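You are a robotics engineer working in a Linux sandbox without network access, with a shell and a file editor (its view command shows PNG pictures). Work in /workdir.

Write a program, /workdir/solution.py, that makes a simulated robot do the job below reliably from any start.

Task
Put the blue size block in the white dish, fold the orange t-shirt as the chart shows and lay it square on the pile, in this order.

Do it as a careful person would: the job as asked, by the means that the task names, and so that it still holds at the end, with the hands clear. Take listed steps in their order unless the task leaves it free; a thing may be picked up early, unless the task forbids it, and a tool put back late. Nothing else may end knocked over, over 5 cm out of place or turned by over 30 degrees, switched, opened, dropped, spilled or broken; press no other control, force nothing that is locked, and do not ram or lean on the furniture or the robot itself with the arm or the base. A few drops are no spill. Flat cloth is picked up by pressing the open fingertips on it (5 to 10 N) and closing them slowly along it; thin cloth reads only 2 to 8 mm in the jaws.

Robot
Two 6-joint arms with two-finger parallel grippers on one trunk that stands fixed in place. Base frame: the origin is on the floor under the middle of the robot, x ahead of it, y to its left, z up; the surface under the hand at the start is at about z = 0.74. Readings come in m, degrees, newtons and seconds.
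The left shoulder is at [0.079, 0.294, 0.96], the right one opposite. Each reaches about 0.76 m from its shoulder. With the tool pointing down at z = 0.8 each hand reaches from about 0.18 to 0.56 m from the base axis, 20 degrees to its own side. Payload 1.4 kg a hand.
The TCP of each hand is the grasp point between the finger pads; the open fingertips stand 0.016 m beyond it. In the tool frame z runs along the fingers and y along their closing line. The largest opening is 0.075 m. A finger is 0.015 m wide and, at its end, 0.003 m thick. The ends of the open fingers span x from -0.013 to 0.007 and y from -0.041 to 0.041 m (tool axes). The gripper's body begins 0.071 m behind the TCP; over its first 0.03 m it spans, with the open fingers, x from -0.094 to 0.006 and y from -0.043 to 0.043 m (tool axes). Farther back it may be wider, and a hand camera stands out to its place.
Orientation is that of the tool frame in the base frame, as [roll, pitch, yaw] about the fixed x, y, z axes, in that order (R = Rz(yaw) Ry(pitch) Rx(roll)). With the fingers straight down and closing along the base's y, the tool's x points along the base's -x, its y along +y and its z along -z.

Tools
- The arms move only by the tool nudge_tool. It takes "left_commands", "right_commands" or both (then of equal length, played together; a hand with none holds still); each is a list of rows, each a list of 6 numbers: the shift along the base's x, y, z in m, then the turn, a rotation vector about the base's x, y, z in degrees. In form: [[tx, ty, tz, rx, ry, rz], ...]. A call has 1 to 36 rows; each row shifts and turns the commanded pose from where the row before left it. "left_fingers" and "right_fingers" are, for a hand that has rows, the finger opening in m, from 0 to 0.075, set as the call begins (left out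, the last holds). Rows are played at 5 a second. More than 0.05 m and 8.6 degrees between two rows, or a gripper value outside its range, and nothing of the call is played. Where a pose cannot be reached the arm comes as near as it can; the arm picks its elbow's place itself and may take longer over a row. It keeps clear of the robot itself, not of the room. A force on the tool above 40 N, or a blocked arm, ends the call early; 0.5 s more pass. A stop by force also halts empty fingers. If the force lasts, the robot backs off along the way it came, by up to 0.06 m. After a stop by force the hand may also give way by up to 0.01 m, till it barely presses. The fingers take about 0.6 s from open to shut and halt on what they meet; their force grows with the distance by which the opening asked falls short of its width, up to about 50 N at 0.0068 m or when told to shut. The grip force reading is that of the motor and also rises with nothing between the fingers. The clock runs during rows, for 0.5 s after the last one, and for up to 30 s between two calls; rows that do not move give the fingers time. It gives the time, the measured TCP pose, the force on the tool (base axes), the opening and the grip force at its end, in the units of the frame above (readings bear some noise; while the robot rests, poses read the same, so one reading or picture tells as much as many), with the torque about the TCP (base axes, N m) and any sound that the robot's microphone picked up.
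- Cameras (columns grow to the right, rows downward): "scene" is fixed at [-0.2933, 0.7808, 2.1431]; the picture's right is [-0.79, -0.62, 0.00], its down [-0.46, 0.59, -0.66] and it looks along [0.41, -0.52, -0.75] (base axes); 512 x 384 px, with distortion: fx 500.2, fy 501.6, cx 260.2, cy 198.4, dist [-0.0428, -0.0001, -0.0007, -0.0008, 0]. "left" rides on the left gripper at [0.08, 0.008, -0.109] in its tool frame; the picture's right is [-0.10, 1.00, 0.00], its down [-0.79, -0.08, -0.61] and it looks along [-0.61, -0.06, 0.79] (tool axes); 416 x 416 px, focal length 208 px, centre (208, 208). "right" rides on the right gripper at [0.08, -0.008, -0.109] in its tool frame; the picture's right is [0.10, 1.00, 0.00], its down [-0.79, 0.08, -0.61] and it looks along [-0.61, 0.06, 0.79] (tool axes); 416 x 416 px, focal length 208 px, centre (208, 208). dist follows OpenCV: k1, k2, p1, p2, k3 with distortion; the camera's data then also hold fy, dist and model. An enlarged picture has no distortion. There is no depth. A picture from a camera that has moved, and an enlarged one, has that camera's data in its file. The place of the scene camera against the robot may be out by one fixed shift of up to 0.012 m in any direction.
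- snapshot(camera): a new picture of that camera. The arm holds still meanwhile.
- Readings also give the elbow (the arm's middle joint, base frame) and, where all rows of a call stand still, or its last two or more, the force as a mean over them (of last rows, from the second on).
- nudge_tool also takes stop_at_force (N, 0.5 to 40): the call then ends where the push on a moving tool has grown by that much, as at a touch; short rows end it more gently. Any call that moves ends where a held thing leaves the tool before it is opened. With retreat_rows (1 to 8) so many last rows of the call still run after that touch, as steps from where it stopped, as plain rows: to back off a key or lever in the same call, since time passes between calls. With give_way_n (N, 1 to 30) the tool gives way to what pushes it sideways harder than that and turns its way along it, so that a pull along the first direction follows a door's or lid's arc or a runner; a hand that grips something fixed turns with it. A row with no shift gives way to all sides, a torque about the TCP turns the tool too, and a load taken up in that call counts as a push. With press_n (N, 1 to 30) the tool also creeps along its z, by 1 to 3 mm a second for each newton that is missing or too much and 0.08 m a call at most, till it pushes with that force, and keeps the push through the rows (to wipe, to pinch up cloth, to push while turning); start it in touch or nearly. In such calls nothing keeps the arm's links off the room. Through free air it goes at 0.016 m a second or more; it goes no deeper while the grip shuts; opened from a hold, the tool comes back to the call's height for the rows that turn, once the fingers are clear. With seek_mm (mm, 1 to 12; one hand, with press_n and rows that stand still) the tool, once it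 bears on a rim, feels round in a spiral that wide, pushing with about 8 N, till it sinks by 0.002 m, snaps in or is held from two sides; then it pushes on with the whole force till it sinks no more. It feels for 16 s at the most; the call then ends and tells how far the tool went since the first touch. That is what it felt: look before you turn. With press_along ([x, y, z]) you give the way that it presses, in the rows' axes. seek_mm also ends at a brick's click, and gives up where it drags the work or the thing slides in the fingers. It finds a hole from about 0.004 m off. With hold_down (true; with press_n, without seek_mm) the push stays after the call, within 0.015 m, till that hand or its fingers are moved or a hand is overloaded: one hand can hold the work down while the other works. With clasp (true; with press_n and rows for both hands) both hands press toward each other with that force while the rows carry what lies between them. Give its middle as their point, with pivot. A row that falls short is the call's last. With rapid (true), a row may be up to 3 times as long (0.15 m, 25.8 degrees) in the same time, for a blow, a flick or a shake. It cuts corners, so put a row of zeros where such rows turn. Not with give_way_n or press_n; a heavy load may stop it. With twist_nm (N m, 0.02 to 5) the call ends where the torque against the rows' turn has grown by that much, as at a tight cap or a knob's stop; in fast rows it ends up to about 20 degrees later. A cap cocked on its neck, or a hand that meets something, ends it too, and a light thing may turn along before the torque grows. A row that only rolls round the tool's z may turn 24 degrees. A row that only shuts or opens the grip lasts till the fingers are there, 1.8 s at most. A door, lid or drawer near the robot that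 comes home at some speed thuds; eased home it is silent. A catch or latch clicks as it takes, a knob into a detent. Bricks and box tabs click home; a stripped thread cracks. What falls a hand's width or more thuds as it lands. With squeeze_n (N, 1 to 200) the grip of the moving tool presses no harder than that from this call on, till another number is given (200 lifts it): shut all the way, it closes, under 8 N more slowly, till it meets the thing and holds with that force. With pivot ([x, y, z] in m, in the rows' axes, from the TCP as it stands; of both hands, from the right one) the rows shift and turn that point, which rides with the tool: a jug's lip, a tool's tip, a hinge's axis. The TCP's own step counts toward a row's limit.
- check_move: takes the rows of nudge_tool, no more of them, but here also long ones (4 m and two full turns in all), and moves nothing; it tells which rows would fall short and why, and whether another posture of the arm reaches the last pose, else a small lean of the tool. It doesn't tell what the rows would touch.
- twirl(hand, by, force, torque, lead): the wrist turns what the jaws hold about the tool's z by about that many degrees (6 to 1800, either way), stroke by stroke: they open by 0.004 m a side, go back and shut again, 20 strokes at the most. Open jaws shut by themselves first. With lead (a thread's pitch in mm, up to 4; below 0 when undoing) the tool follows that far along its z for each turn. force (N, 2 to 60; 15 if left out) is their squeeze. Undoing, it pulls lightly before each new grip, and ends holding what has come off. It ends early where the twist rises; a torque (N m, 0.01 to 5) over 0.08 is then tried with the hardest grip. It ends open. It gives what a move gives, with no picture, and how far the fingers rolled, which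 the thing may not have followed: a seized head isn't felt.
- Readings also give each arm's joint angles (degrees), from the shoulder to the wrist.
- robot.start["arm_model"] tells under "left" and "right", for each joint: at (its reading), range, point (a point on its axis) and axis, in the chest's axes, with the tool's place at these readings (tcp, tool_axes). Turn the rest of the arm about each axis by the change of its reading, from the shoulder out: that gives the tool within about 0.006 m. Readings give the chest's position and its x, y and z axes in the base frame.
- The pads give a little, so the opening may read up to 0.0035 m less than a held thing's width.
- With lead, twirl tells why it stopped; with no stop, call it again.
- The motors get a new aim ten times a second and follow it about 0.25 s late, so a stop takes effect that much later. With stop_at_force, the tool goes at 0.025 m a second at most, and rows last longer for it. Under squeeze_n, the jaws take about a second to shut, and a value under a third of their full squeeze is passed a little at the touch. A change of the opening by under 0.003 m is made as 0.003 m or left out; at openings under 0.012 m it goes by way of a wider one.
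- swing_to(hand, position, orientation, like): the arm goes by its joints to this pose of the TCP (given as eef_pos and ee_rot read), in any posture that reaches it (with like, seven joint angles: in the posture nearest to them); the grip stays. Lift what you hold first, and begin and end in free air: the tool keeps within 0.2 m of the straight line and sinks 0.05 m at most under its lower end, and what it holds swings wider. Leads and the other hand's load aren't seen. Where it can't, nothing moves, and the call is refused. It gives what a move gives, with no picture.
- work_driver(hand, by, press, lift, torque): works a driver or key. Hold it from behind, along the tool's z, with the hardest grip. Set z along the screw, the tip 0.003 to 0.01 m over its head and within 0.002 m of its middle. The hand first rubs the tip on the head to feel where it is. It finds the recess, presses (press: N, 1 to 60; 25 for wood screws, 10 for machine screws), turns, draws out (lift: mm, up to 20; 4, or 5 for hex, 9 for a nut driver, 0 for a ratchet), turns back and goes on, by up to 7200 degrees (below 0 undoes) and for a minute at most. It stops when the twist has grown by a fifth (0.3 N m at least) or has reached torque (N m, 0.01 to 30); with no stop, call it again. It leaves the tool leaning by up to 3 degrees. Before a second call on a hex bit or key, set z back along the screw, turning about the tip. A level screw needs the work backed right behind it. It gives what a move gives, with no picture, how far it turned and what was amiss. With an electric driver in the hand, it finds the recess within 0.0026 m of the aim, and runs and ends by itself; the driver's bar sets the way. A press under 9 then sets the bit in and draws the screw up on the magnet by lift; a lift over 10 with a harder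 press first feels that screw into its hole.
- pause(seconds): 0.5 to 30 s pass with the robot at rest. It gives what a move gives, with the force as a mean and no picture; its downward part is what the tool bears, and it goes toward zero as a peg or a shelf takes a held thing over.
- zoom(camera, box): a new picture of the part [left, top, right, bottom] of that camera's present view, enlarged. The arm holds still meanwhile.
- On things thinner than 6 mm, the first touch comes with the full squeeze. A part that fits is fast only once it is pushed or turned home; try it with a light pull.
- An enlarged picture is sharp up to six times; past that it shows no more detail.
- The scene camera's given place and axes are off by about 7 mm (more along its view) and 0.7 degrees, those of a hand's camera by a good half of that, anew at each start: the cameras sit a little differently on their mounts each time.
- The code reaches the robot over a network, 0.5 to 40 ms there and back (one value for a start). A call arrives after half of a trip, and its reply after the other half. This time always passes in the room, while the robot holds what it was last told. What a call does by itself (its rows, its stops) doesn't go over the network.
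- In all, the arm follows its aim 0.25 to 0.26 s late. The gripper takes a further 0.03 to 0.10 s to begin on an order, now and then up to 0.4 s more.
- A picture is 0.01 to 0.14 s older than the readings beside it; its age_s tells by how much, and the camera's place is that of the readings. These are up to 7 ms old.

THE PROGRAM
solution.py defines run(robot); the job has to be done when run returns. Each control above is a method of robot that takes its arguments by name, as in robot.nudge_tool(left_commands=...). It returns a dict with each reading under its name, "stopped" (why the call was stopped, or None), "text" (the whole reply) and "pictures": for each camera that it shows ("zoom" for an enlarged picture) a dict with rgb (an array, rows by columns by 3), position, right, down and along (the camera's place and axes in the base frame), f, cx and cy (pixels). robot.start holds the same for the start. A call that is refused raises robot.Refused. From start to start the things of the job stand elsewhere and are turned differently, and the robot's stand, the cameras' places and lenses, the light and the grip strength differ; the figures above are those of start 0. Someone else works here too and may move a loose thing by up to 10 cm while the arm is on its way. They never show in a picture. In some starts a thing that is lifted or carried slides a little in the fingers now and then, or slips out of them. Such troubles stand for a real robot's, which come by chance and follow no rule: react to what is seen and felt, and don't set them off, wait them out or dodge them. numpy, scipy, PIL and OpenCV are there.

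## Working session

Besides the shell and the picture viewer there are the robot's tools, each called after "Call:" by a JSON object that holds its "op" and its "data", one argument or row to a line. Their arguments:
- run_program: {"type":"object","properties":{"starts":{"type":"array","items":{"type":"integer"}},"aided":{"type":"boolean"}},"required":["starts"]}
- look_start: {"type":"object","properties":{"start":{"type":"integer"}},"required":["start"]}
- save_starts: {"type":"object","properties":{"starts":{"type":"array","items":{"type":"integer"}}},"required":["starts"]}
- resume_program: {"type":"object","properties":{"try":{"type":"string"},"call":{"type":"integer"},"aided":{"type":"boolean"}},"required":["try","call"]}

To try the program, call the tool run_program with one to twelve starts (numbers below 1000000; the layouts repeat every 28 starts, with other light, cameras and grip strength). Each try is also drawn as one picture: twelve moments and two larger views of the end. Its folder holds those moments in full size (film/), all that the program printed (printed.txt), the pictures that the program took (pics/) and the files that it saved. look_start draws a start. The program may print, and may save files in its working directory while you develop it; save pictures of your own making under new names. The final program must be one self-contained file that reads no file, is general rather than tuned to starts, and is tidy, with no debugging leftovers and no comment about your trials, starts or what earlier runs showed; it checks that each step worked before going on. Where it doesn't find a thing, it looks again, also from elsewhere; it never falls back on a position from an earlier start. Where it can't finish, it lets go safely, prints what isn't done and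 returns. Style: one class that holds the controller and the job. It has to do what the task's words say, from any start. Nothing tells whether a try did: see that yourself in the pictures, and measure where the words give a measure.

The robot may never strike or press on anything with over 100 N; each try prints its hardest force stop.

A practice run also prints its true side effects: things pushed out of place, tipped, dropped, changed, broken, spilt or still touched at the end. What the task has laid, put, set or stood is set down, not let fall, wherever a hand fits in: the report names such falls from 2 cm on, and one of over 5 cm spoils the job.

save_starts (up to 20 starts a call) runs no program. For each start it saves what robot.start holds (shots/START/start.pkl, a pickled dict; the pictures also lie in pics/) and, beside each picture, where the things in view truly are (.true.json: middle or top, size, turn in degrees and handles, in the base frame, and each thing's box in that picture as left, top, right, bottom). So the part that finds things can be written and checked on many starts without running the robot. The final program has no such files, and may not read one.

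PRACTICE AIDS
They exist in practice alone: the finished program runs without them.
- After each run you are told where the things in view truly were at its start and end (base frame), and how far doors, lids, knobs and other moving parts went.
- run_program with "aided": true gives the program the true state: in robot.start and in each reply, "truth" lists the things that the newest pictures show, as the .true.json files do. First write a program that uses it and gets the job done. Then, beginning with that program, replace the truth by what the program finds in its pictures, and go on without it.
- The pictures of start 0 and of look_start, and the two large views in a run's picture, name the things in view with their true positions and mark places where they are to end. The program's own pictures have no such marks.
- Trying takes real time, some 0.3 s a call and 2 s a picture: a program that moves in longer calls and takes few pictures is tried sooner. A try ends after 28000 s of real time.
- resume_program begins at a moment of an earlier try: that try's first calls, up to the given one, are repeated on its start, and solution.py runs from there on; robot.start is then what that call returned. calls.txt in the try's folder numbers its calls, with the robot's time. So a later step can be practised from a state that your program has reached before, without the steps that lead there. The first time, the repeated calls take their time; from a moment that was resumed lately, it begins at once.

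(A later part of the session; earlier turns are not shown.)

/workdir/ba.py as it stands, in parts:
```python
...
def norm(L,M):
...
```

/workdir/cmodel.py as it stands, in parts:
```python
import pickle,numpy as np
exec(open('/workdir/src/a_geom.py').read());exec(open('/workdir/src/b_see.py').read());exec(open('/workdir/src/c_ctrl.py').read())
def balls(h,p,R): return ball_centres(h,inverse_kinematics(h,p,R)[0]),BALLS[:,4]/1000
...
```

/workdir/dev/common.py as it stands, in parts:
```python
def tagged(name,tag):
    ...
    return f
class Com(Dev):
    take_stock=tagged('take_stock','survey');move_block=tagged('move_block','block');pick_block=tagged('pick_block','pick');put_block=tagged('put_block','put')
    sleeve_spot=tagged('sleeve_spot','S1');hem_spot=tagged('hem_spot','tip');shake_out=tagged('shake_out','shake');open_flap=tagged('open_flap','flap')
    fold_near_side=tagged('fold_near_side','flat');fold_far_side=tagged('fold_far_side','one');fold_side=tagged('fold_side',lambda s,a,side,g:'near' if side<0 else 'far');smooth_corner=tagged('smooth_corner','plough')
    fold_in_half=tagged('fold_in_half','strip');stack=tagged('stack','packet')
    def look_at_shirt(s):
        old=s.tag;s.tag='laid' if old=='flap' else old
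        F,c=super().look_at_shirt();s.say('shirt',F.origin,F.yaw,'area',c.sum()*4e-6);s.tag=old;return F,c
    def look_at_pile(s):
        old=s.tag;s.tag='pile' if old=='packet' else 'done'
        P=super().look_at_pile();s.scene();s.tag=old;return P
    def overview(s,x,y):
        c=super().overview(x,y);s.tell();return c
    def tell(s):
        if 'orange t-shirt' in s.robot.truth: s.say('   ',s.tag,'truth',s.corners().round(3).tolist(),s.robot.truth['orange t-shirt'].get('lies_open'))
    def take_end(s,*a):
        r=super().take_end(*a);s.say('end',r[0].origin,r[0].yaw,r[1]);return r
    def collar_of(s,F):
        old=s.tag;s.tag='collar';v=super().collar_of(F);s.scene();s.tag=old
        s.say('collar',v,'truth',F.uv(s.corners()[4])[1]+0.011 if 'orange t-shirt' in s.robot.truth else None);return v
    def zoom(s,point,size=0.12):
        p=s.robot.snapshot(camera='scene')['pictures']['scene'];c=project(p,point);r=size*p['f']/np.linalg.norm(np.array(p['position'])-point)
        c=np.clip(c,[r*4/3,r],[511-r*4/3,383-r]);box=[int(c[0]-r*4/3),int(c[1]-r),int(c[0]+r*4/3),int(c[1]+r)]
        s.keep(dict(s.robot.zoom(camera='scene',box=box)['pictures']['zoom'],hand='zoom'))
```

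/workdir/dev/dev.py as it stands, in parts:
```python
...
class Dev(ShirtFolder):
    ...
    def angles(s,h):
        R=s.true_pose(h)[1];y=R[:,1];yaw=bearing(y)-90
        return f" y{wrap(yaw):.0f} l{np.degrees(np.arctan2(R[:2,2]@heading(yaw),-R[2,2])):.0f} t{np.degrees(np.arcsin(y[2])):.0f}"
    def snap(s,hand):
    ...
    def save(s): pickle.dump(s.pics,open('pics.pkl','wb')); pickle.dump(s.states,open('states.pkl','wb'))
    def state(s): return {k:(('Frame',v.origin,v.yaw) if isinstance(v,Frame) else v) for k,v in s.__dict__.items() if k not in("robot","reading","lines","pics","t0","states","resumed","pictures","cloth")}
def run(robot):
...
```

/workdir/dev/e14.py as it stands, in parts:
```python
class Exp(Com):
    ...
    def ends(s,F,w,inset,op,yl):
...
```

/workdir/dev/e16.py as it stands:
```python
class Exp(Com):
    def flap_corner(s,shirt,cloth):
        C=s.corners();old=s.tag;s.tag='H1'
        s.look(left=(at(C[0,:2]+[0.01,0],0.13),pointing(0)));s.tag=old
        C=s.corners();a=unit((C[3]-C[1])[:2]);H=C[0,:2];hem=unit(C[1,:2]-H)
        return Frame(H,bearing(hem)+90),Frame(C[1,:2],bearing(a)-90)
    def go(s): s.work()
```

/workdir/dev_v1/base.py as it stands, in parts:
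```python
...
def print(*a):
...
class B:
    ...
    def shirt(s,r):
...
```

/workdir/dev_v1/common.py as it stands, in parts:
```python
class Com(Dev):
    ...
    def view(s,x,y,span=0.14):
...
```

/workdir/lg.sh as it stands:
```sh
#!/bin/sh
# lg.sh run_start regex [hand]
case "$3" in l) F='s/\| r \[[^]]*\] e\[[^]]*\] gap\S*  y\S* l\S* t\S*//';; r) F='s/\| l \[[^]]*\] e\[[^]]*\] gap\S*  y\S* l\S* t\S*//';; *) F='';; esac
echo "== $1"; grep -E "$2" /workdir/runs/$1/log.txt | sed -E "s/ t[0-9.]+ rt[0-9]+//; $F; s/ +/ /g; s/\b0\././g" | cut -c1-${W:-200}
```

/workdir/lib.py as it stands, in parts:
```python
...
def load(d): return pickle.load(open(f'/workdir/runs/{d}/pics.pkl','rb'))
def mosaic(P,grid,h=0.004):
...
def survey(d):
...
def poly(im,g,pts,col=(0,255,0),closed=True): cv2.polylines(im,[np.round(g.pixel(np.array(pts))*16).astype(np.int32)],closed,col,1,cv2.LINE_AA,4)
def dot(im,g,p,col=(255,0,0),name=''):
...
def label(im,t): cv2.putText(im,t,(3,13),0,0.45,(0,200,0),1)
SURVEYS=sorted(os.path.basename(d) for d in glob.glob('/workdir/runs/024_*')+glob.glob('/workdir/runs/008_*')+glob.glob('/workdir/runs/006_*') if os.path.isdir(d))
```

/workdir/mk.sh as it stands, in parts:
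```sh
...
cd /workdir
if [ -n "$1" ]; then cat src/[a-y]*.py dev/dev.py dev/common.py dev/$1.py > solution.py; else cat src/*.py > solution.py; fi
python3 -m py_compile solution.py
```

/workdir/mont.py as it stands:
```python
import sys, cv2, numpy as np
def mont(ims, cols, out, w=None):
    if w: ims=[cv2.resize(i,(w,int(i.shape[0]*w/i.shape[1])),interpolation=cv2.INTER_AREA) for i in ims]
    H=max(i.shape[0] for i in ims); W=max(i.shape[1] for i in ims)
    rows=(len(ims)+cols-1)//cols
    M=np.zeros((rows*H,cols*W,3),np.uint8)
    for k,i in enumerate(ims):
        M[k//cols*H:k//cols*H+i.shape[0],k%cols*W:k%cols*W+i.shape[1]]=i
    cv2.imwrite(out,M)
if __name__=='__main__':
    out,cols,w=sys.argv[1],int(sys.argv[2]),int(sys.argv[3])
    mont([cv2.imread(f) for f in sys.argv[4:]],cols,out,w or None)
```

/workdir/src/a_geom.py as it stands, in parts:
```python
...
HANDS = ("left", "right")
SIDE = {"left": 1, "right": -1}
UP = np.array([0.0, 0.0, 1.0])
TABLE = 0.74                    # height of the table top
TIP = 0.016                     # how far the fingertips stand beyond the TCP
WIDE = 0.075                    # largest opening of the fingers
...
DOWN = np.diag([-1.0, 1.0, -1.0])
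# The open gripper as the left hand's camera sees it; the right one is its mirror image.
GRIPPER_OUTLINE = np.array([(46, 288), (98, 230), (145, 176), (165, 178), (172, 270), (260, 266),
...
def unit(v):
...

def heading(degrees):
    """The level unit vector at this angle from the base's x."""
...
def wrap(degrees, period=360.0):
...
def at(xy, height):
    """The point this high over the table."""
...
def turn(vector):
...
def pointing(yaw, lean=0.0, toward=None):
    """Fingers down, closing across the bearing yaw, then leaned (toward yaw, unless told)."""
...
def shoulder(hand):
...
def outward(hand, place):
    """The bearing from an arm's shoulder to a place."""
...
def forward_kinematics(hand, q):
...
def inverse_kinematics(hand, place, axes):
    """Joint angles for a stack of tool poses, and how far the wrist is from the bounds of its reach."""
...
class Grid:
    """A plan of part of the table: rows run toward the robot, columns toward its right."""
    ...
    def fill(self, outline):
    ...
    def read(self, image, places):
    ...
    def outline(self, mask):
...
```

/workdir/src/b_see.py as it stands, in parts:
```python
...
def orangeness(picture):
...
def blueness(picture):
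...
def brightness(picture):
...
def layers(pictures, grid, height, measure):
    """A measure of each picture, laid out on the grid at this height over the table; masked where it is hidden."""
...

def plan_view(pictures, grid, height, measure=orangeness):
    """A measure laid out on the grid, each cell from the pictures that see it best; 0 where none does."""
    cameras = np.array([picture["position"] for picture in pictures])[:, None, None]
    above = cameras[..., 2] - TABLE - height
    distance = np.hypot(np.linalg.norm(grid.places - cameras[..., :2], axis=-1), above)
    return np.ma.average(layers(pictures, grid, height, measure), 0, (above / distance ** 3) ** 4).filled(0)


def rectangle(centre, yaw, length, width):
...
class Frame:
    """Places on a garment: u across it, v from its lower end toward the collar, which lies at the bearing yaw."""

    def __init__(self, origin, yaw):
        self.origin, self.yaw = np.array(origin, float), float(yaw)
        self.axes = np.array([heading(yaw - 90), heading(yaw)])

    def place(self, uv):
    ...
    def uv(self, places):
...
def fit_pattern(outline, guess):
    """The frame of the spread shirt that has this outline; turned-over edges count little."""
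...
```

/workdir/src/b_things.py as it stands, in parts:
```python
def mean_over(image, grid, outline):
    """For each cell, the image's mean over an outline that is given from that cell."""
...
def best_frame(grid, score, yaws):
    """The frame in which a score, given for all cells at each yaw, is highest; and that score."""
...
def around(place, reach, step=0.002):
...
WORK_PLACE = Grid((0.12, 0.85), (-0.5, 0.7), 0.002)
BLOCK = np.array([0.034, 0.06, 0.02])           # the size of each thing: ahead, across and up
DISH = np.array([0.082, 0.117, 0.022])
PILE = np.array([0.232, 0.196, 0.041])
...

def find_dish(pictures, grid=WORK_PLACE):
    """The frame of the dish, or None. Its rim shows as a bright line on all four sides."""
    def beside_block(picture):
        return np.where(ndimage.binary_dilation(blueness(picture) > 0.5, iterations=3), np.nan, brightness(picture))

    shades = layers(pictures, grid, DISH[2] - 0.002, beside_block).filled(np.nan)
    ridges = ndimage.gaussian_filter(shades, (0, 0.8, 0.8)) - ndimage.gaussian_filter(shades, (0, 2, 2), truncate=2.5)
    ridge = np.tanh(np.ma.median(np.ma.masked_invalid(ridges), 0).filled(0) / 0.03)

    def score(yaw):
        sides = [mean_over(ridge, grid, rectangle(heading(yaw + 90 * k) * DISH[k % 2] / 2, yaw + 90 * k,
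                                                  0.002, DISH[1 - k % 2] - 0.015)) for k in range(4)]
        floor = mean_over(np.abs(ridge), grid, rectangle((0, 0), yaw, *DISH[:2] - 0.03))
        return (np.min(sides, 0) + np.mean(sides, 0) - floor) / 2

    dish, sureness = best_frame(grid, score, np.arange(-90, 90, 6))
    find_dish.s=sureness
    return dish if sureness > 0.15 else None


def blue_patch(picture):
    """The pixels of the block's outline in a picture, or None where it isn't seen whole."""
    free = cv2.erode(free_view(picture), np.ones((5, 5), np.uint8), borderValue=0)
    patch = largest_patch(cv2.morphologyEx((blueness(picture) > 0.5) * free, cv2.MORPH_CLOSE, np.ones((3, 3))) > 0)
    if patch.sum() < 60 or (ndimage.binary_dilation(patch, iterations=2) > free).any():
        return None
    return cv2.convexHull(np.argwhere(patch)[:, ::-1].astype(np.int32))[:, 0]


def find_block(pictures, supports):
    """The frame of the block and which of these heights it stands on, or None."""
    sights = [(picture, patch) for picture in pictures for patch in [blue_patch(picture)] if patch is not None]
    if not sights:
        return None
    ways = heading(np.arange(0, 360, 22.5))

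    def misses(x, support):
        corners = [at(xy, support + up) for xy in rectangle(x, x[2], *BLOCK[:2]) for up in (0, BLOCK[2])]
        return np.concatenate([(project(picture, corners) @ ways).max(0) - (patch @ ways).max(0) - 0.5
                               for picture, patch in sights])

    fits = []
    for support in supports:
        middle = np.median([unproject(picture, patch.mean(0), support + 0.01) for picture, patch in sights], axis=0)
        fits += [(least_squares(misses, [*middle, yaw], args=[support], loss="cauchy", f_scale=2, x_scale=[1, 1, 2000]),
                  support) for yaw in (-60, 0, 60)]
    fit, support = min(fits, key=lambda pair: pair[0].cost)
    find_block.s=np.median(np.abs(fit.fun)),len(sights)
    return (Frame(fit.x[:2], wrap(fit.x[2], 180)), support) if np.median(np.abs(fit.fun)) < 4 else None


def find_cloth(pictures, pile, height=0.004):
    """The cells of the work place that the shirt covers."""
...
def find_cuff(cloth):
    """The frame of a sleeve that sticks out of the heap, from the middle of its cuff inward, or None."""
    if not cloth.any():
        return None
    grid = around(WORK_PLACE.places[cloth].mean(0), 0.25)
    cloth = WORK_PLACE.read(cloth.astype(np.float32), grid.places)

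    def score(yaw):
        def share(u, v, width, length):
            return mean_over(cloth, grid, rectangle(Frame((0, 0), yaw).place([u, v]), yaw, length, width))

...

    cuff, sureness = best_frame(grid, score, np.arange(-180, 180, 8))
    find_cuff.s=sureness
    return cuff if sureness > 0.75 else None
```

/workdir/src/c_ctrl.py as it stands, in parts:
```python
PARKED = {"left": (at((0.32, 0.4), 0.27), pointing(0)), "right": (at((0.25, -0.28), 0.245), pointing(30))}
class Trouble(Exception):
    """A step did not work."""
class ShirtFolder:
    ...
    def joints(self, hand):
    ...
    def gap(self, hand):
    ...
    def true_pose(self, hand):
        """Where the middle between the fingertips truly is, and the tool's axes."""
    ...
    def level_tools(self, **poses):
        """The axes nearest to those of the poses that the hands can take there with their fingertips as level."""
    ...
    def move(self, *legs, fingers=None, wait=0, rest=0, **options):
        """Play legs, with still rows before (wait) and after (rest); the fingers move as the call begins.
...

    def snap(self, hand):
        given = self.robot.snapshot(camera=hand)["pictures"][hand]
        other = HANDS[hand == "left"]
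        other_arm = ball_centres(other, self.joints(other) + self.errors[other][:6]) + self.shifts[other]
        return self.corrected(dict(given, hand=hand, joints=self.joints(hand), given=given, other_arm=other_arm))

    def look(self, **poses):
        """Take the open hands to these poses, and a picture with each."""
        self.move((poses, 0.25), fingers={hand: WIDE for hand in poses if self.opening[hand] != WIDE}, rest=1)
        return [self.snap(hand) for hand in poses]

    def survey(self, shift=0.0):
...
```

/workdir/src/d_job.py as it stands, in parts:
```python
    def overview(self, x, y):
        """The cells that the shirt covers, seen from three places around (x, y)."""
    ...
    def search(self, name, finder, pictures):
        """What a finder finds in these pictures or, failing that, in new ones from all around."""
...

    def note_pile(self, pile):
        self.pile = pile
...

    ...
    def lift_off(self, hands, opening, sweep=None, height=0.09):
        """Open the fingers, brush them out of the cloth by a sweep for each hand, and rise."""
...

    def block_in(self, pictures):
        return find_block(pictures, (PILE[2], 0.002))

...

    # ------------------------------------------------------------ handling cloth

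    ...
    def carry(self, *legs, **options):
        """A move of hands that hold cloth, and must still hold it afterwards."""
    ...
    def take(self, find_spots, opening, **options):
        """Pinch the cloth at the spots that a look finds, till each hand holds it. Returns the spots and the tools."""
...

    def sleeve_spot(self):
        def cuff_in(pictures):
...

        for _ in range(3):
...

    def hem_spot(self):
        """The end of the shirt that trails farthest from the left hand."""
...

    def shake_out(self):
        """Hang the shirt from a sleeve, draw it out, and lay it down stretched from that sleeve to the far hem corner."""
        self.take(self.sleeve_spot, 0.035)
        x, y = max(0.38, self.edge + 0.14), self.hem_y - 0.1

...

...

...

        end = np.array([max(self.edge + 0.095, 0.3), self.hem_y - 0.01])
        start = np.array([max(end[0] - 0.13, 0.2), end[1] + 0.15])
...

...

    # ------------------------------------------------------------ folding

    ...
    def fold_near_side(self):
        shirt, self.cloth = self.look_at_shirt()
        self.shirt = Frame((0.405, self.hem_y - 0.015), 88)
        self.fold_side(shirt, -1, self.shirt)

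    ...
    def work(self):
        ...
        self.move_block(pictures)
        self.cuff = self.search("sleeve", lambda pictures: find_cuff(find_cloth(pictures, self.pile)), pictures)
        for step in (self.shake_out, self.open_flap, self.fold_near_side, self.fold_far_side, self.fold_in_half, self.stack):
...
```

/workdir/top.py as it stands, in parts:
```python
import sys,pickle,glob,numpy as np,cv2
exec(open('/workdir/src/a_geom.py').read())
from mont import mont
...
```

```bash
cd /workdir && python3 - <<'E'
s=open('src/b_things.py').read()
a=s.index('def find_dish');b=s.index('def blue_patch')
s=s[:a]+'''def bright_lines(pictures, grid, height, measure):
    """For each cell, from -1 to 1, how much a thin line there is brighter than what lies beside it."""
    shades = layers(pictures, grid, height, measure).filled(np.nan)
    lines = ndimage.gaussian_filter(shades, (0, 0.8, 0.8)) - ndimage.gaussian_filter(shades, (0, 2, 2), truncate=2.5)
    return np.tanh(np.ma.median(np.ma.masked_invalid(lines), 0).filled(0) / 0.04)


def find_dish(pictures):
    """The frame of the dish, or None. Its rim shows as a bright line on all sides, its near foot as a dark one."""
    def uncoloured(picture):
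        coloured = ndimage.binary_dilation(blueness(picture) + orangeness(picture) > 0.6, iterations=3)
        return np.where(coloured, np.nan, brightness(picture))

    grid = WORK_PLACE
    rim, foot = (bright_lines(pictures, grid, height, uncoloured) for height in (DISH[2], 0))

    def score(yaw):
        def side(k, beyond=0.0):
            return rectangle(heading(yaw + 90 * k) * (DISH[k % 2] / 2 + beyond), yaw + 90 * k, 0.002, DISH[1 - k % 2] - 0.008)

        sides = [mean_over(rim, grid, side(k)) for k in range(4)]
        floor = mean_over(np.abs(rim), grid, rectangle((0, 0), yaw, *DISH[:2] - 0.03))
        return np.min(sides, 0) + np.mean(sides, 0) * (1 - 1.5 * mean_over(foot, grid, side(2, 0.002))) - floor

    dish, sureness = best_frame(grid, score, np.arange(-90, 90, 6))
    return dish if sureness > 0.35 else None


'''+s[b:]
s=s.replace('DISH = np.array([0.082, 0.117, 0.022])','DISH = np.array([0.082, 0.117, 0.02])')
s=s.replace("    find_block.s=np.median(np.abs(fit.fun)),len(sights)\n","").replace("    find_cuff.s=sureness\n","")
s=s.replace('''def find_block(pictures, supports):
    """The frame of the block and which of these heights it stands on, or None."""''','''def find_block(pictures):
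    """The frame of the block, on the pile or on the table, or None."""''')
s=s.replace("for support in supports:","for support in (PILE[2], 0.002):")
s=s.replace("return (Frame(fit.x[:2], wrap(fit.x[2], 180)), support) if","return Frame(fit.x[:2], wrap(fit.x[2], 180), support) if")
s+='''

def find_flap_corner(pictures, guess):
    """The frame of the hem corner that lies on top of the shirt near the guess: u along the hem, v along the side seam."""
    grid = around(guess.origin, 0.15, 0.0015)
    dark = -bright_lines(pictures, grid, 0.012, brightness)
    unlikely = (np.linalg.norm(grid.places - guess.origin, axis=-1) / 0.07) ** 2

    def score(yaw):
        def line(u, v, width, length):
            return mean_over(dark, grid, rectangle(Frame((0, 0), yaw).place([u, v]), yaw, length, width))

        return line(0.003, 0.045, 0.003, 0.08) + line(0.04, 0.015, 0.07, 0.002) + line(0.04, 0, 0.07, 0.001) / 2 - unlikely

    return best_frame(grid, score, guess.yaw + np.arange(-8, 9, 4))[0]
'''
open('src/b_things.py','w').write(s)
s=open('src/b_see.py').read()
s=s.replace('''    def __init__(self, origin, yaw):
        self.origin, self.yaw = np.array(origin, float), float(yaw)
''','''    def __init__(self, origin, yaw, height=0.0):
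        self.origin, self.yaw, self.height = np.array(origin, float), float(yaw), height
''')
open('src/b_see.py','w').write(s)
E
cat > t4.py <<'E'
from lib import *
ims=[]
for d in sorted(glob.glob(f'runs/{sys.argv[1]}_*')):
    A=load(d[5:]);P=[p for p in A if p['tag']=='H1' and p['hand']=='left'][:1]
    if not P: continue
    S=pickle.load(open(d+'/states.pkl','rb'));st=S[P[0]['call']]['state']
    end=np.array(st['shirt'][1]) if 0 else np.array([max(st['edge']+0.095,0.3),st['hem_y']-0.01])
    if sys.argv[1]!='026': end=st['aim']['right'][0][:2]
    t=P[0]['truth']['orange t-shirt'];H=np.array(t['own_corners'][0]);g=around(H[:2]+[0.02,-0.02],0.08,0.0006)
    guess=Frame(end+[-0.013,0.3],0);F=find_flap_corner(P,guess)
    im=mosaic(P,g,0.012);dot(im,g,H,name='H1');dot(im,g,guess.origin,(0,0,0));poly(im,g,F.place([(0.05,0),(0,0),(0,0.05)]),closed=False);label(im,d[5:]+' z%.3f'%H[2]);ims.append(im)
    print(d,H[:2]-end,F.uv(H),F.yaw)
mont(ims,4,'v/a.png')
E
python3 t4.py 026; python3 - <<'E'
from lib import *
import time
done=set()
for d in SURVEYS:
    n=int(d.split('start')[1])
    if n in done: continue
    done.add(n);P,T=survey(d);t=[v for k,v in T.items() if 'dish' in k][0];c=np.array(t.get('centre') or t.get('top'))[:2];t0=time.time();F=find_dish(P)
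    print(n,None if F is None else (((F.origin-c)*1000).round(),round(wrap(F.yaw-t['yaw']-90,180))),end='; ')
print(time.time()-t0)
E
```

```text
runs/026_start0 [-0.02   0.291] [0.014 0.005] 8.0
runs/026_start18 [-0.006  0.31 ] [0.005 0.003] -1.0
runs/026_start2 [-0.009  0.287] [-0.013  0.009] -5.0
runs/026_start3 [-0.014  0.314] [0.003 0.004] -1.0
runs/026_start4 [-0.006  0.313] [0.002 0.004] -4.0
runs/026_start6 [-0.024  0.315] [-0.014  0.007] 0.0
runs/026_start9 [-0.011  0.308] [0.01  0.005] 0.0
0 (array([-8., -1.]), -2); 10 (array([ 0., -0.]), 1); 15 (array([0., 2.]), 0); 16 (array([-2.,  4.]), 0); 2 (array([-382.,  759.]), -7); 4 (array([-2., -2.]), 1); 6 (array([-5.,  1.]), -1); 9 (array([-2., -1.]), 0); 1 (array([2., 4.]), 0); 11 (array([2., 6.]), -1); 12 (array([0., 3.]), 0); 13 (array([4., 2.]), 0); 14 (array([-8.,  3.]), 2); 17 (array([-3.,  1.]), 1); 18 (array([-2.,  5.]), 1); 19 (array([-375.,  318.]), 13); 3 (array([-3.,  4.]), -2); 5 (array([-2.,  3.]), -2); 7 (array([-358.,  287.]), 22); 8 (array([ 0., -0.]), 0); 9.749098062515259
```

View /workdir/v/a.png

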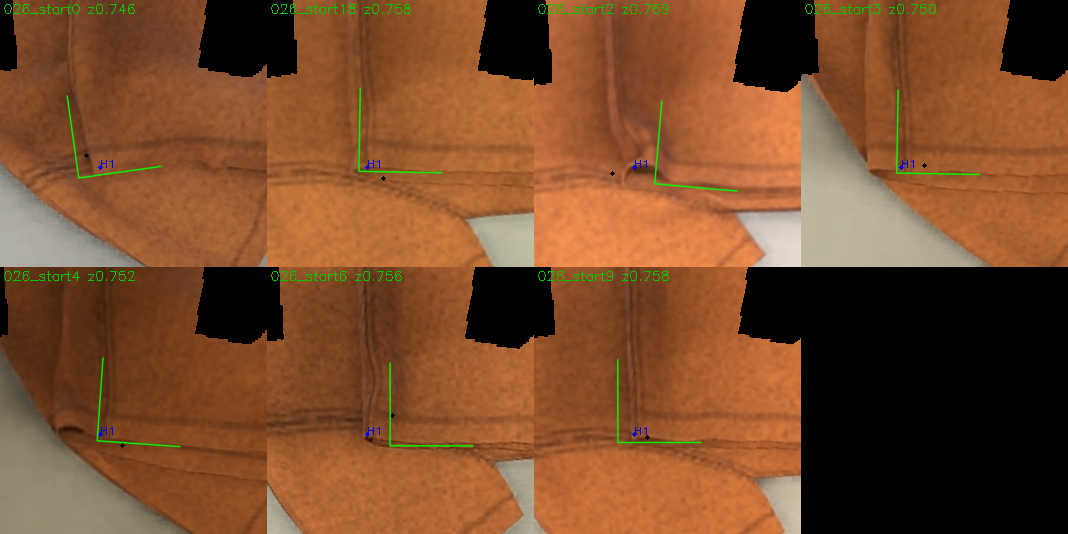

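```bash
cd /workdir && cat > t5.py <<'E'
from lib import *
def uncoloured(picture):
    coloured = ndimage.binary_dilation(blueness(picture) + orangeness(picture) > 0.6, iterations=3)
    return np.where(coloured, np.nan, brightness(picture))
grid=WORK_PLACE
if not os.path.exists('/tmp/dish.pkl'):
    D=[];done=set()
    for d in SURVEYS+sorted(x[5:] for x in glob.glob('runs/026_*')):
        n=d.split('start')[1]
        if n in done and d[:3]!='026': continue
        done.add(n);P,T=survey(d);t=[v for k,v in T.items() if 'dish' in k][0];c=np.array(t.get('centre') or t.get('top'))[:2];sets=[('s'+n,P)]
        if d[:3]=='026':
            if n in('1','7'): continue
            A=load(d);sets=[('p'+n,[p for p in A if p['tag']=='put' and p['hand']=='right'][:1]),('a'+n,[p for p in A if p['tag']=='block' and p['hand']=='right'][:2])]
        for name,Q in sets: D.append((name,c,*[bright_lines(Q,grid,h,uncoloured).astype(np.float32) for h in (0.02,0)]))
    pickle.dump(D,open('/tmp/dish.pkl','wb'))
D=pickle.load(open('/tmp/dish.pkl','rb'));V=[lambda m,a,f,fl:(m+a*(1-1.5*f))-fl,lambda m,a,f,fl:(m+0.3*a)*(1-f)-fl,lambda m,a,f,fl:(m+0.3*a)*(1-f)-0.3*fl,lambda m,a,f,fl:np.sqrt(np.maximum(m,0)*np.maximum(a,0))*(1-f)-0.5*fl]
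R=[[] for v in V]
for name,c,rim,foot in D:
    S=[]
    for yaw in np.arange(-90,90,6):
        def side(k, beyond=0.0): return rectangle(heading(yaw + 90 * k) * (DISH[k % 2] / 2 + beyond), yaw + 90 * k, 0.002, DISH[1 - k % 2] - 0.008)
        sides = [mean_over(rim, grid, side(k)) for k in range(4)]
        a=(np.min(sides,0),np.mean(sides,0),mean_over(foot, grid, side(2, 0.002)),mean_over(np.abs(rim), grid, rectangle((0, 0), yaw, *DISH[:2] - 0.03)))
        S.append([v(*a) for v in V])
    S=np.max(S,0);near=np.linalg.norm(grid.places-c,axis=-1)<0.04
    for r,s in zip(R,S): r.append((name,s[near].max(),s[~near].max(),(grid.places[near][s[near].argmax()]-c)*1000))
for r in R:
    print('true',sorted((round(float(x[1]),2),x[0]) for x in r)[:5],'false',sorted((round(float(x[2]),2),x[0]) for x in r)[-5:],'off',[(x[0],x[3].round()) for x in r if np.abs(x[3]).max()>9])
E
python3 t5.py
```

```text
true [(0.39, 's2'), (0.54, 's19'), (0.58, 's7'), (0.66, 'p5'), (0.69, 'a0')] false [(0.49, 's9'), (0.52, 's15'), (0.52, 's5'), (0.62, 's19'), (0.65, 's7')] off [('p5', array([-14.,   1.]))]
true [(0.04, 'p5'), (0.12, 'p9'), (0.15, 'p4'), (0.15, 's2'), (0.16, 'p0')] false [(0.17, 's1'), (0.18, 's12'), (0.18, 's4'), (0.19, 's0'), (0.19, 's7')] off [('s14', array([-10.,   3.])), ('a0', array([-26.,  -1.])), ('p5', array([28., -7.])), ('p6', array([-21.,  -7.])), ('a9', array([-24.,  -1.]))]
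true [(0.12, 'p5'), (0.19, 'p0'), (0.2, 'p9'), (0.22, 'p4'), (0.24, 's2')] false [(0.27, 's2'), (0.28, 's1'), (0.33, 's18'), (0.33, 's6'), (0.34, 's10')] off [('s14', array([-10.,   3.])), ('a0', array([-26.,   1.])), ('p5', array([-14.,  -1.])), ('p6', array([-21.,  -7.]))]
true [(0.0, 'p4'), (0.0, 'p5'), (-0.0, 'p9'), (0.01, 'p0'), (0.04, 'p3')] false [(0.17, 's0'), (0.17, 's4'), (0.18, 's10'), (0.18, 's7'), (0.19, 's1')] off [('s14', array([-10.,   3.])), ('p0', array([38., -3.])), ('a0', array([-26.,  -1.])), ('p3', array([  1., -14.])), ('p4', array([36., 14.])), ('p5', array([38., -3.])), ('p6', array([-21.,  -7.])), ('p9', array([38., 11.]))]
```

```bash
cd /workdir && python3 - <<'E'
s=open('src/b_things.py').read()
s=s.replace('''    return np.tanh(np.ma.median(np.ma.masked_invalid(lines), 0).filled(0) / 0.04)
''','''    return np.ma.average(np.ma.masked_invalid(np.tanh(lines / 0.04)), 0, sharpness(pictures, grid, height) ** 2).filled(0)
''')
open('src/b_things.py','w').write(s)
s=open('src/b_see.py').read()
s=s.replace('''def plan_view(pictures, grid, height, measure=orangeness):
    """A measure laid out on the grid, each cell from the pictures that see it best; 0 where none does."""
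    cameras = np.array([picture["position"] for picture in pictures])[:, None, None]
    above = cameras[..., 2] - TABLE - height
    distance = np.hypot(np.linalg.norm(grid.places - cameras[..., :2], axis=-1), above)
    return np.ma.average(layers(pictures, grid, height, measure), 0, (above / distance ** 3) ** 4).filled(0)
''','''def sharpness(pictures, grid, height):
    """How large each cell of the grid shows in each picture."""
    cameras = np.array([picture["position"] for picture in pictures])[:, None, None]
    above = cameras[..., 2] - TABLE - height
    return above / np.hypot(np.linalg.norm(grid.places - cameras[..., :2], axis=-1), above) ** 3


def plan_view(pictures, grid, height, measure=orangeness):
    """A measure laid out on the grid, each cell from the pictures that see it best; 0 where none does."""
    return np.ma.average(layers(pictures, grid, height, measure), 0, sharpness(pictures, grid, height) ** 4).filled(0)
''')
open('src/b_see.py','w').write(s)
s=open('t5.py').read().replace("grid=WORK_PLACE","grid=Grid((0.32,0.85),(-0.5,0.25),0.002)")
s=s.replace("lambda m,a,f,fl:(m+0.3*a)*(1-f)-fl,lambda m,a,f,fl:(m+0.3*a)*(1-f)-0.3*fl,lambda m,a,f,fl:np.sqrt(np.maximum(m,0)*np.maximum(a,0))*(1-f)-0.5*fl","lambda m,a,f,fl:(m+a*(1-1.5*f))-0.5*fl,lambda m,a,f,fl:(m+a)*(1-f)-fl")
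open('t5.py','w').write(s)
E
rm /tmp/dish.pkl; python3 t5.py
```

```text
true [(0.51, 's7'), (0.66, 'p5'), (0.68, 's19'), (0.69, 'a9'), (0.7, 's2')] false [(0.36, 's1'), (0.37, 's0'), (0.41, 'p18'), (0.43, 'p2'), (0.47, 'a5')] off [('p5', array([-14.,   1.]))]
true [(0.6, 's7'), (0.74, 'a9'), (0.75, 'a0'), (0.76, 's19'), (0.78, 's2')] false [(0.47, 's16'), (0.48, 'p2'), (0.48, 's10'), (0.49, 's6'), (0.51, 'a5')] off [('p5', array([-14.,   1.]))]
true [(0.44, 'p5'), (0.52, 's7'), (0.59, 'p6'), (0.65, 'p0'), (0.66, 'a9')] false [(0.36, 'p2'), (0.36, 's1'), (0.38, 'p18'), (0.38, 's0'), (0.39, 'a5')] off [('p5', array([-14.,   1.]))]
```

```bash
cd /workdir && python3 - <<'E'
s=open('src/b_things.py').read()
s=s.replace("    grid = WORK_PLACE\n    rim, foot","    grid = Grid((0.32, 0.85), (-0.5, 0.25), 0.002)\n    rim, foot").replace("return dish if sureness > 0.35 else None","return dish if sureness > 0.45 else None")
open('src/b_things.py','w').write(s)

s=open('src/c_ctrl.py').read()
s=s.replace('''    def snap(self, hand):
        given =''','''    def snap(self, hand):
        """A picture from a hand's camera, once its arm has come to rest."""
        if np.abs(inverse_kinematics(hand, *self.commanded[hand])[0] - self.joints(hand)).max() > np.radians(1):
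            self.move(rest=2)
        given =''')
s=s.replace('''        """Take the open hands to these poses, and a picture with each."""
        self.move((poses, 0.25), fingers={hand: WIDE for hand in poses if self.opening[hand] != WIDE}, rest=1)
        return [self.snap(hand) for hand in poses]
''','''        """Take the hands to these poses, and a picture with each; empty fingers open out of the view."""
        self.move((poses, 0.25), fingers={hand: WIDE for hand in poses if 0 < self.opening[hand] < WIDE}, rest=1)
        return [self.snap(hand) for hand in poses]

    def look_at(self, hand, place, yaw, lean, distance):
        """A picture with this place in the middle of what the fingers leave free."""
        axes = pointing(yaw, lean)
        return self.look(**{hand: (place - axes @ (CAMERA + distance * unit([-0.17, 0, 1])), axes)})[0]

    def park(self, *hands):
        self.move(({hand: PARKED[hand] for hand in hands}, 0.25))
''')
open('src/c_ctrl.py','w').write(s)
s=open('src/a_geom.py').read()
s=s.replace("# The open gripper as","CAMERA = np.array([0.08, 0.0, -0.125])         # a hand camera's place from the fingertips, in the tool's axes\n# The open gripper as")
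open('src/a_geom.py','w').write(s)

s=open('src/d_job.py').read()
s=s.replace('''    def note_pile(self, pile):''','''    def track(self, name, finder, look, last):
        """Where a thing is now: looks at where it was last seen, till two sightings agree."""
        for _ in range(4):
            seen = self.search(name, finder, look(last))
            if np.linalg.norm(seen.origin - last.origin) < 0.02:
                return seen
            last = seen
        raise Trouble(f"the {name} was not seen twice in one place")

    def note_pile(self, pile):''')
a=s.index("    def block_in(self");b=s.index("    # ------------------------------------------------------------ handling cloth")
s=s[:a]+'''    def look_around(self, thing):
        """Two pictures of a thing from the right hand."""
        return [self.look_at("right", at(thing.origin, thing.height + 0.02), outward("right", thing.origin) + aside,
                             np.interp(np.linalg.norm(thing.origin - shoulder("right")[:2]), (0.3, 0.6), (5, 35)), 0.27)
                for aside in (20, -20)]

    def pick_block(self, block, lean):
        """Take the block by its ends. Returns the tool's axes in the block's own frame, or None."""
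        def over(height):
            return {"right": (at(block.origin, block.height + height), pointing(block.yaw, lean))}

        self.move((over(0.09), 0.25), (over(0.04), 0.12), (over(0.007), 0.05), rest=1)
        self.move(fingers={"right": 0.0})
        if abs(self.gap("right") - BLOCK[1]) > 0.008:
            self.lift_off(["right"], WIDE)
            return None
        held = turn(np.radians(-block.yaw) * UP) @ self.true_pose("right")[1]
        self.move((over(0.08), 0.15))
        return held

    def put_block(self, dish, held):
        """Set the held block down in the middle of the dish."""
        def over(height):
            return {"right": (at(dish.origin, height), turn(np.radians(dish.yaw) * UP) @ held)}

        self.move((over(0.1), 0.2), (over(0.045), 0.12), rest=1)
        self.move((over(0.008), 0.03), rest=1)
        self.move((over(0.11), 0.15), fingers={"right": WIDE}, wait=3)

    def move_block(self, pictures):
        self.park("left")
        dish, block = self.search("dish", find_dish, pictures), self.search("block", find_block, pictures)
        for _ in range(5):
            block = self.track("block", find_block, self.look_around, block)
            there = self.level_tools(right=(at(dish.origin, 0.01), pointing(dish.yaw)))["right"]
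            held = self.pick_block(block, min(np.degrees(np.arccos(-there[2, 2])), 35))
            if held is None:
                continue
            dish = self.track("dish", find_dish, self.look_around, dish)
            if self.gap("right") > BLOCK[0] / 2:
                self.put_block(dish, held)
            else:
                self.lift_off(["right"], WIDE, height=0.02)
            pictures = self.look_around(dish)
            dish, block = self.search("dish", find_dish, pictures), self.search("block", find_block, pictures)
            if block.height < PILE[2] and (np.abs(dish.uv(block.origin)) < (DISH - BLOCK)[1::-1] / 2).all():
                return
        raise Trouble("the block is not in the dish")

'''+s[b:]
a=s.index("    def sleeve_spot(self");b=s.index("    def hem_spot(self")
s=s[:a]+'''    def cuff_in(self, pictures):
        return find_cuff(find_cloth(pictures, self.pile))

    def sleeve_spot(self):
        def look(cuff):
            return [self.look_at("left", at((max(cuff.origin[0], 0.2), cuff.origin[1]), 0), cuff.yaw, -10, 0.3)]

        self.cuff = self.track("sleeve", self.cuff_in, look, self.cuff)
        return {"left": (self.cuff.place([-0.026, 0.03]), pointing(self.cuff.yaw))}

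'''+s[b:]
s=s.replace('''        self.take(self.sleeve_spot, 0.035)
''','''        self.park("right")
        self.take(self.sleeve_spot, 0.035)
''')
a=s.index("        end = np.array([max(self.edge + 0.095");b=s.index("    # ------------------------------------------------------------ folding")
s=s[:a]+'''        end = np.array([max(self.edge + 0.095, 0.345), self.hem_y + np.interp(self.hem_y, (0.07, 0.13), (0.06, 0.02))])
        start = np.array([max(end[0] - 0.14, 0.2), end[1] + 0.15])
        self.carry((both(np.array([0.33, end[1] + 0.02]), 88, 0.42, 0.265), 0.25),
                   (both(np.array([0.28, end[1] + 0.04]), 88, 0.53, 0.4), 0.2))
        span = np.linalg.norm(self.true_pose("left")[0] - self.true_pose("right")[0]) - 0.005
        self.carry((both(start, 88, span, 0.4), 0.2), (both(start, 88, span, 0.335), 0.15), rest=1)
        self.carry(*[(both(start + share * (end - start), 88 - 40 * share, span, height), 0.25)
                     for share, height in ((0.2, 0.285), (0.5, 0.205), (0.8, 0.095), (1, 0.02))])
        self.lift_off(["left"], WIDE, height=0.12)

    def look_at_shirt(self):
        cloth = self.overview(*self.shirt.place([-0.01, 0.24]))
        self.shirt = fit_pattern(WORK_PLACE.outline(cloth)[::2], self.shirt)
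        return self.shirt, cloth

    def open_flap(self):
        """Take the hem corner that lies folded over the diagonal, turn it over, and draw the shirt flat by both corners."""
        near, near_tool = self.aim["right"]
        guess = Frame(near[:2] + [-0.013, 0.305], 0)

        def corner_spot():
            corner = find_flap_corner(self.look(left=(at(guess.origin + [0.01, 0], 0.13), pointing(0))), guess)
            return {"left": (corner.place([0.016, 0.019]), pointing(-42))}

        spots, tools = self.take(corner_spot, 0.03, depth=0.003)
        self.shirt = Frame((0.48, self.hem_y - 0.015), 90)
        corners = {hand: self.shirt.place([0.148 * SIDE[hand], 0.015]) for hand in HANDS}
        starts, tools["right"] = {"left": spots["left"], "right": near[:2]}, near_tool

        def both(share, height, drawn):
            goals = {"left": corners["left"] + [0, 0.05 * (1 - drawn)], "right": corners["right"]}
            shares = {"left": share, "right": drawn}
            return {hand: (at(starts[hand] + shares[hand] * (goals[hand] - starts[hand]), height if hand == "left" else 0.02),
                           tools[hand]) for hand in HANDS}, 0.15

        self.carry(both(0.08, 0.06, 0), both(0.45, 0.11, 0), both(0.8, 0.07, 0), both(1, 0.03, 0.2), both(1, 0.014, 1))
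        self.lift_off(HANDS, WIDE, height=0.12)

'''+s[b:]
s=s.replace('''        self.cuff = self.search("sleeve", lambda pictures: find_cuff(find_cloth(pictures, self.pile)), pictures)''','''        self.cuff = self.search("sleeve", self.cuff_in, pictures)''')
open('src/d_job.py','w').write(s)
E
cat dry.py; cat fake.py | head -60
```

```text
import sys,os,time,re;sys.path.insert(0,'/workdir')
from fake import *
import lib
os.chdir('/tmp');S.Dev.scene=S.Com.tell=lambda s:None;S.Dev.snap=lambda s,h:None;S.Com.zoom=lambda *a:None
G=S.WORK_PLACE
for st in map(int,sys.argv[1:]):
    f=F(st);T=lib.survey([d for d in lib.SURVEYS if d.endswith(f'start{st}')][0])[1];d=S.Exp(f);t=time.time()
    fr=lambda k,o:S.Frame(T[k]['centre'][:2],S.wrap(T[k]['yaw']+o,180));edge=max(0.157,float(np.round((T['pile']['centre'][0]-0.21)/0.05)*0.05+0.02))
    S.Dev.calibrate=lambda s,P:True;S.Dev.corrected=lambda s,p:p;S.find_table_edge=lambda P:edge;S.find_pile=lambda P:fr('pile',90);S.find_dish=lambda *a:fr('white dish',90)
    S.find_block=lambda *a:(fr('white dish',90),0.002) if any('put' in l for l in d.lines) else (fr('blue size block',90),0.041)
    S.find_cuff=lambda c:S.Frame(np.array(T['orange t-shirt']['own_corners'][3][:2])+[-0.03,-0.04],-20)
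    S.Dev.gap=lambda s,h:0.06 if d.tag in('pick','put') else 0.003
    xc=max(edge+0.235,0.44)
    def cloth(*a):
        if d.tag=='tip': return G.fill(S.rectangle((0.38,d.hem_y+0.2),90,0.42,0.05))
        if d.tag in('laid','flat'): return G.fill(S.Frame((xc,d.hem_y),88).place(S.PATTERN))
        if d.tag=='one': return G.fill(S.Frame((0.405,d.hem_y-0.015),88).place(S.PATTERN*[0.8 if not any('plough' in l for l in d.lines) else 1,1]))
        if d.tag=='strip': return G.fill(S.rectangle((0.405,d.hem_y+0.225),90,0.48,0.19))
        return G.fill(S.rectangle((0.405,np.clip(d.hem_y-0.025,0,0.065)+0.122),90,0.245,0.2))
    S.find_cloth=cloth;S.Exp.collar_of=lambda s,F:np.clip(d.hem_y-0.025,0,0.065)+0.244-F.origin[1]
    S.Exp.flap_corner=lambda s,sh,c:(S.Frame(sh.place([-0.11,0.3]),0),S.Frame((0,0),-42))
    d.go();d.save();print(st,time.time()-t,f.t)
    for l in d.lines:
        m=re.search(r'CL n\d+ (-?\d+)/(-?\d+)/(-?\d+)',l)
        if os.environ.get('V') and re.search(os.environ['V'],l) or m and min(map(int,m.groups()))<6: print(re.sub(r' e\[.*?\] gap\S*|rt\d+ ','',l))
"""dry run of solution.py against a kinematic dummy"""
import pickle,sys,numpy as np,json,os
from scipy.spatial.transform import Rotation as Rot
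import types
S=types.ModuleType('<run_path>');exec(compile(open('/workdir/solution.py').read(),'solution.py','exec'),S.__dict__)
def truth(st): return [t for c in('scene','left','right') for t in json.load(open(f'/workdir/shots/{st}/pics/000_{c}.true.json'))['things']]
class F:
    class Refused(Exception): pass
    def __init__(s,st):
        s.start=pickle.load(open(f'/workdir/shots/{st}/start.pkl','rb'));s.t=0;s.cl=[];s.start['truth']=truth(st)
        s.r=dict(s.start,text='',stopped=None);s.P={h:(np.array(s.r[h+'_eef_pos']),Rot.from_euler('xyz',s.r[h+'_ee_rot'],degrees=True)) for h in S.HANDS}
    def nudge_tool(s,**k):
        s.r=dict(s.r);n=max(len(k.get(h+'_commands',[])) for h in S.HANDS);assert n<=36;c=b=j=9
        for i in range(n):
          for h in S.HANDS:
            p,R=s.P[h];r=k[h+'_commands'][i]
            assert np.linalg.norm(r[:3])<=0.05 and np.linalg.norm(r[3:])<=8.6,r
            s.P[h]=p+r[:3],Rot.from_rotvec(r[3:],degrees=True)*R
          Q={h:S.inverse_kinematics(h,s.P[h][0],s.P[h][1].as_matrix()) for h in S.HANDS};B=[S.ball_centres(h,Q[h][0]) for h in S.HANDS]
          c=min(c,(np.linalg.norm(B[0][:,None]-B[1],axis=-1)-S.RADII-S.RADII[:,None]).min())
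          b=min(b,*[(S.box_distance(x,*box)-S.RADII)[:17].min() for x in B for box in S.TRUNK])
          j=min(j,*[min(Q[h][1].min(),0.17*(Q[h][0]-S.JOINT_RANGE[:,0]).min(),0.17*(S.JOINT_RANGE[:,1]-Q[h][0]).min()) for h in S.HANDS])
        for h in S.HANDS:
            p,R=s.P[h];s.r[h+'_eef_pos']=p.tolist();s.r[h+'_ee_rot']=R.as_euler('xyz',degrees=True).tolist()
            q=np.degrees(Q[h][0]);s.r[h+'_joint angles']=[q[0],q[1],0,*q[2:]]
            if h+'_fingers' in k: s.r[h+'_finger_gap']=max(k[h+'_fingers'],0.003)
        s.cl.append((n,round(c*1000),round(b*1000),round(j*1000)))
        s.t+=n*.2+.5;s.r['time']=s.t;s.r['text']=f'CL n{n} {c*1000:.0f}/{b*1000:.0f}/{j*1000:.0f}';return s.r
    def snapshot(s,camera): return s.r
```

```bash
cd /workdir && for s in 2 6 9; do W=250 ./lg.sh 026_start$s " strip " | grep -v "r \[ .2[45][0-9]* -.2[78]" | sed -n 1,7p; done;  W=250 ./lg.sh 026_start18 " far " | head -8
```

```text
== 026_start2
 strip truth [[.311, .09, .745], [.381, .08, .75], [.432, .321, .758], [.388, .336, .76], [.422, .406, .742]] .35
#101 strip | l [.455 .016 .743] e[ 2 0 10] gap51.6 y-24 l4 t6 | r [.323 .037 .75 ] e[ 1 1 17] gap51.6 y29 l44 t12 
#102 strip | l [.454 .013 .742] e[0 0 0] gap0.0 y-24 l4 t6 | r [.326 .037 .75 ] e[0 0 0] gap35.7 y29 l45 t12 stopped in row 2 (right hand): the force on the tool passed its limit at 40 N (the readings are from after the stop); the commanded pose is n
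#103 strip | l [.456 .014 .832] e[1 1 1] gap51.9 y-25 l7 t5 | r [.325 .036 .837] e[-2 -1 -2] gap51.9 y29 l45 t12 
 strip truth [[.301, .084, .746], [.382, .08, .75], [.432, .321, .758], [.388, .336, .76], [.422, .406, .742]] .35
#110 strip | l [.453 .019 .744] e[ 1 2 11] gap56.8 y-23 l3 t7 | r [.323 .035 .75 ] e[ 1 -2 17] gap56.8 y29 l43 t12 
== 026_start6
 strip truth [[.385, .077, .768], [.427, .048, .749], [.448, .329, .76], [.37, .363, .766], [.411, .454, .742]] .36
#138 strip | l [.497 .014 .744] e[ 0 0 11] gap51.9 y-28 l7 t-7 | r [.371 .02 .744] e[ 6 9 11] gap51.9 y75 l29 t7 
#139 strip | l [.498 .016 .741] e[1 2 8] gap0.0 y-28 l7 t-7 | r [.371 .016 .742] e[5 7 8] gap0.0 y75 l29 t6 
#140 strip | l [.496 .01 .826] e[-1 -4 2] gap52.2 y-27 l10 t-8 | r [.362 .011 .823] e[-3 2 -1] gap52.2 y75 l28 t6 
 strip truth [[.385, .077, .768], [.427, .048, .749], [.448, .329, .76], [.37, .363, .766], [.411, .454, .742]] .36
#147 strip | l [.497 .015 .745] e[-1 1 12] gap57.0 y-27 l7 t-7 | r [.367 .013 .745] e[ 1 3 12] gap56.7 y76 l28 t7 
== 026_start9
 strip truth [[.349, .018, .75], [.453, .018, .745], [.439, .304, .761], [.363, .324, .761], [.42, .417, .742]] .36
#113 strip | l [ .5 -.013 .741] e[ 2 -1 8] gap51.9 y-28 l12 t3 | r [ .367 -.018 .748] e[ 0 2 15] gap52.2 y-9 l30 t15 
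#114 strip | l [ .501 -.017 .74 ] e[ 3 -5 9] gap0.0 y-28 l12 t3 | r [ .368 -.018 .745] e[1 2 6] gap0.0 y-9 l30 t15 
#115 strip | l [ .5 -.012 .82 ] e[ 2 -1 -1] gap51.6 y-29 l14 t4 | r [ .363 -.017 .826] e[-2 3 -2] gap51.9 y-9 l29 t15 
 strip truth [[.351, .023, .754], [.453, .02, .746], [.439, .304, .761], [.363, .324, .761], [.42, .417, .742]] .37
#122 strip | l [ .503 -.006 .74 ] e[4 0 7] gap56.7 y-23 l11 t0 | r [ .368 -.013 .748] e[ 0 2 15] gap57.0 y-14 l15 t16 
== 026_start18
#90 far | l [.635 .476 .745] e[ 4 1 12] gap34.9 y17 l28 t-0 | r [.548 .164 .76 ] e[ 7 11 27] gap35.5 y82 l34 t-29 
#91 far | l [.636 .477 .747] e[6 1 8] gap2.9 y17 l28 t-0 | r [.541 .157 .753] e[1 4 1] gap0.0 y65 l39 t-16 
#92 far | l [.631 .474 .828] e[ 1 -1 0] gap34.9 y17 l30 t-0 | r [.54 .154 .842] e[-1 1 -1] gap34.9 y57 l42 t-9 
#93 far | l [.224 .307 1.031] e[ 0 -1 1] gap74.9 y-0 l13 t0 | r [ .25 -.278 .985] e[-1 2 0] gap74.9 y30 l-0 t0 
#95 far | l [.411 .355 1.029] e[-3 -3 -1] gap74.9 y-0 l11 t2 | r [ .25 -.278 .985] e[0 2 0] gap74.9 y30 l-0 t0 
#97 far | l [.315 .498 1.028] e[ 1 0 -2] gap74.9 y-0 l7 t5 | r [ .25 -.278 .985] e[0 2 0] gap74.9 y30 l-0 t0 
 far truth [[.5, .159, .766], [.443, .177, .754], [.451, .445, .754], [.618, .479, .758], [.441, .555, .744]] .62
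```

```bash
cd /workdir && python3 - <<'E'
s=open('src/d_job.py').read()
s=s.replace("self.shirt = Frame((0.405, self.hem_y - 0.015), 88)","self.shirt = Frame((0.405 - 0.25 * self.hem_y, self.hem_y - 0.015), 88 - 60 * self.hem_y)")
open('src/d_job.py','w').write(s)
s=open('dev/dev.py').read()
s=s.replace("('Frame',v.origin,v.yaw)","('Frame',v.origin,v.yaw,v.height)")
s=s.replace('''t{np.degrees(np.arcsin(y[2])):.0f}"''','''t{np.degrees(np.arcsin(y[2])):.0f}"+(f" OFF{off*1000:.0f}" if (off:=np.linalg.norm(s.commanded[h][0]+TIP*s.commanded[h][1][:,2]-forward_kinematics(h,inverse_kinematics(h,s.aim[h][0]-TIP*R[:,2]-s.shifts[h],R)[0]-s.errors[h][:6])[0]-TIP*s.commanded[h][1][:,2]))>0.004 else '')''')
open('dev/dev.py','w').write(s)
s=open('dev/common.py').read()
s=s.replace("    def look_at_shirt(s):\n        old=s.tag;s.tag='laid' if old=='flap' else old\n","    def look_at_shirt(s):\n        old=s.tag\n")
s=s.replace("open_flap=tagged('open_flap','flap')","open_flap=tagged('open_flap','H1')")
open('dev/common.py','w').write(s)
open('dev/e17.py','w').write('''class Exp(Com):
    def open_flap(s):
        s.tag='laid'
        for dx,dy in ((-0.03,0.33),(0.14,0.3)): s.look(left=(at(s.aim['right'][0][:2]+[dx,dy],0.29),pointing(0)))
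        s.tell();super().open_flap()
    def go(s): s.work()
''')
s=open('dry.py').read()
s=s.replace('''S.find_block=lambda *a:(fr('white dish',90),0.002) if any('put' in l for l in d.lines) else (fr('blue size block',90),0.041)''','''S.find_block=lambda *a:fr('white dish',90) if any('put' in l for l in d.lines) else S.Frame(fr('blue size block',90).origin,fr('blue size block',90).yaw,0.041)''')
s=s.replace("0.06 if d.tag in('pick','put')","0.06 if d.tag in('pick','put','block')")
s=s.replace("xc=max(edge+0.235,0.44)","xc=0.48").replace("S.Frame((0.405,d.hem_y-0.015),88).place","d.shirt.place")
s=s.replace("G.fill(S.rectangle((0.405,d.hem_y+0.225),90,0.48,0.19))","G.fill(S.rectangle(d.shirt.place([0,0.24]),d.shirt.yaw,0.48,0.19))")
s=s.replace("G.fill(S.rectangle((0.405,np.clip(d.hem_y-0.025,0,0.065)+0.122),90,0.245,0.2))","G.fill(S.rectangle(d.shirt.place([0,0.122]),d.shirt.yaw,0.245,0.2))")
s=s.replace("S.Exp.flap_corner=lambda s,sh,c:(S.Frame(sh.place([-0.11,0.3]),0),S.Frame((0,0),-42))","S.find_flap_corner=lambda P,g:g")
s=s.replace("or m and min","or 'OFF' in l or m and min")
open('dry.py','w').write(s)
E
./mk.sh e17 && python3 dry.py 9 5 18 0 2 2>&1 | cut -c1-170
```

```text
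Traceback (most recent call last):
  File "/workdir/dry.py", line 22, in <module>
    d.go();d.save();print(st,time.time()-t,f.t)
    ~~~~^^
  File "solution.py", line 1212, in go
    def go(s): s.work()
               ~~~~~~^^
  File "solution.py", line 1114, in work
    self.cuff = self.search("sleeve", self.cuff_in, pictures)
                ~~~~~~~~~~~^^^^^^^^^^^^^^^^^^^^^^^^^^^^^^^^^^
  File "solution.py", line 776, in search
    found = finder(pictures)
  File "solution.py", line 909, in cuff_in
    return find_cuff(find_cloth(pictures, self.pile))
                     ~~~~~~~~~~^^^^^^^^^^^^^^^^^^^^^
  File "/workdir/dry.py", line 19, in cloth
    return G.fill(S.rectangle(d.shirt.place([0,0.122]),d.shirt.yaw,0.245,0.2))
                              ^^^^^^^
AttributeError: 'Exp' object has no attribute 'shirt'. Did you mean: 'shifts'?
```

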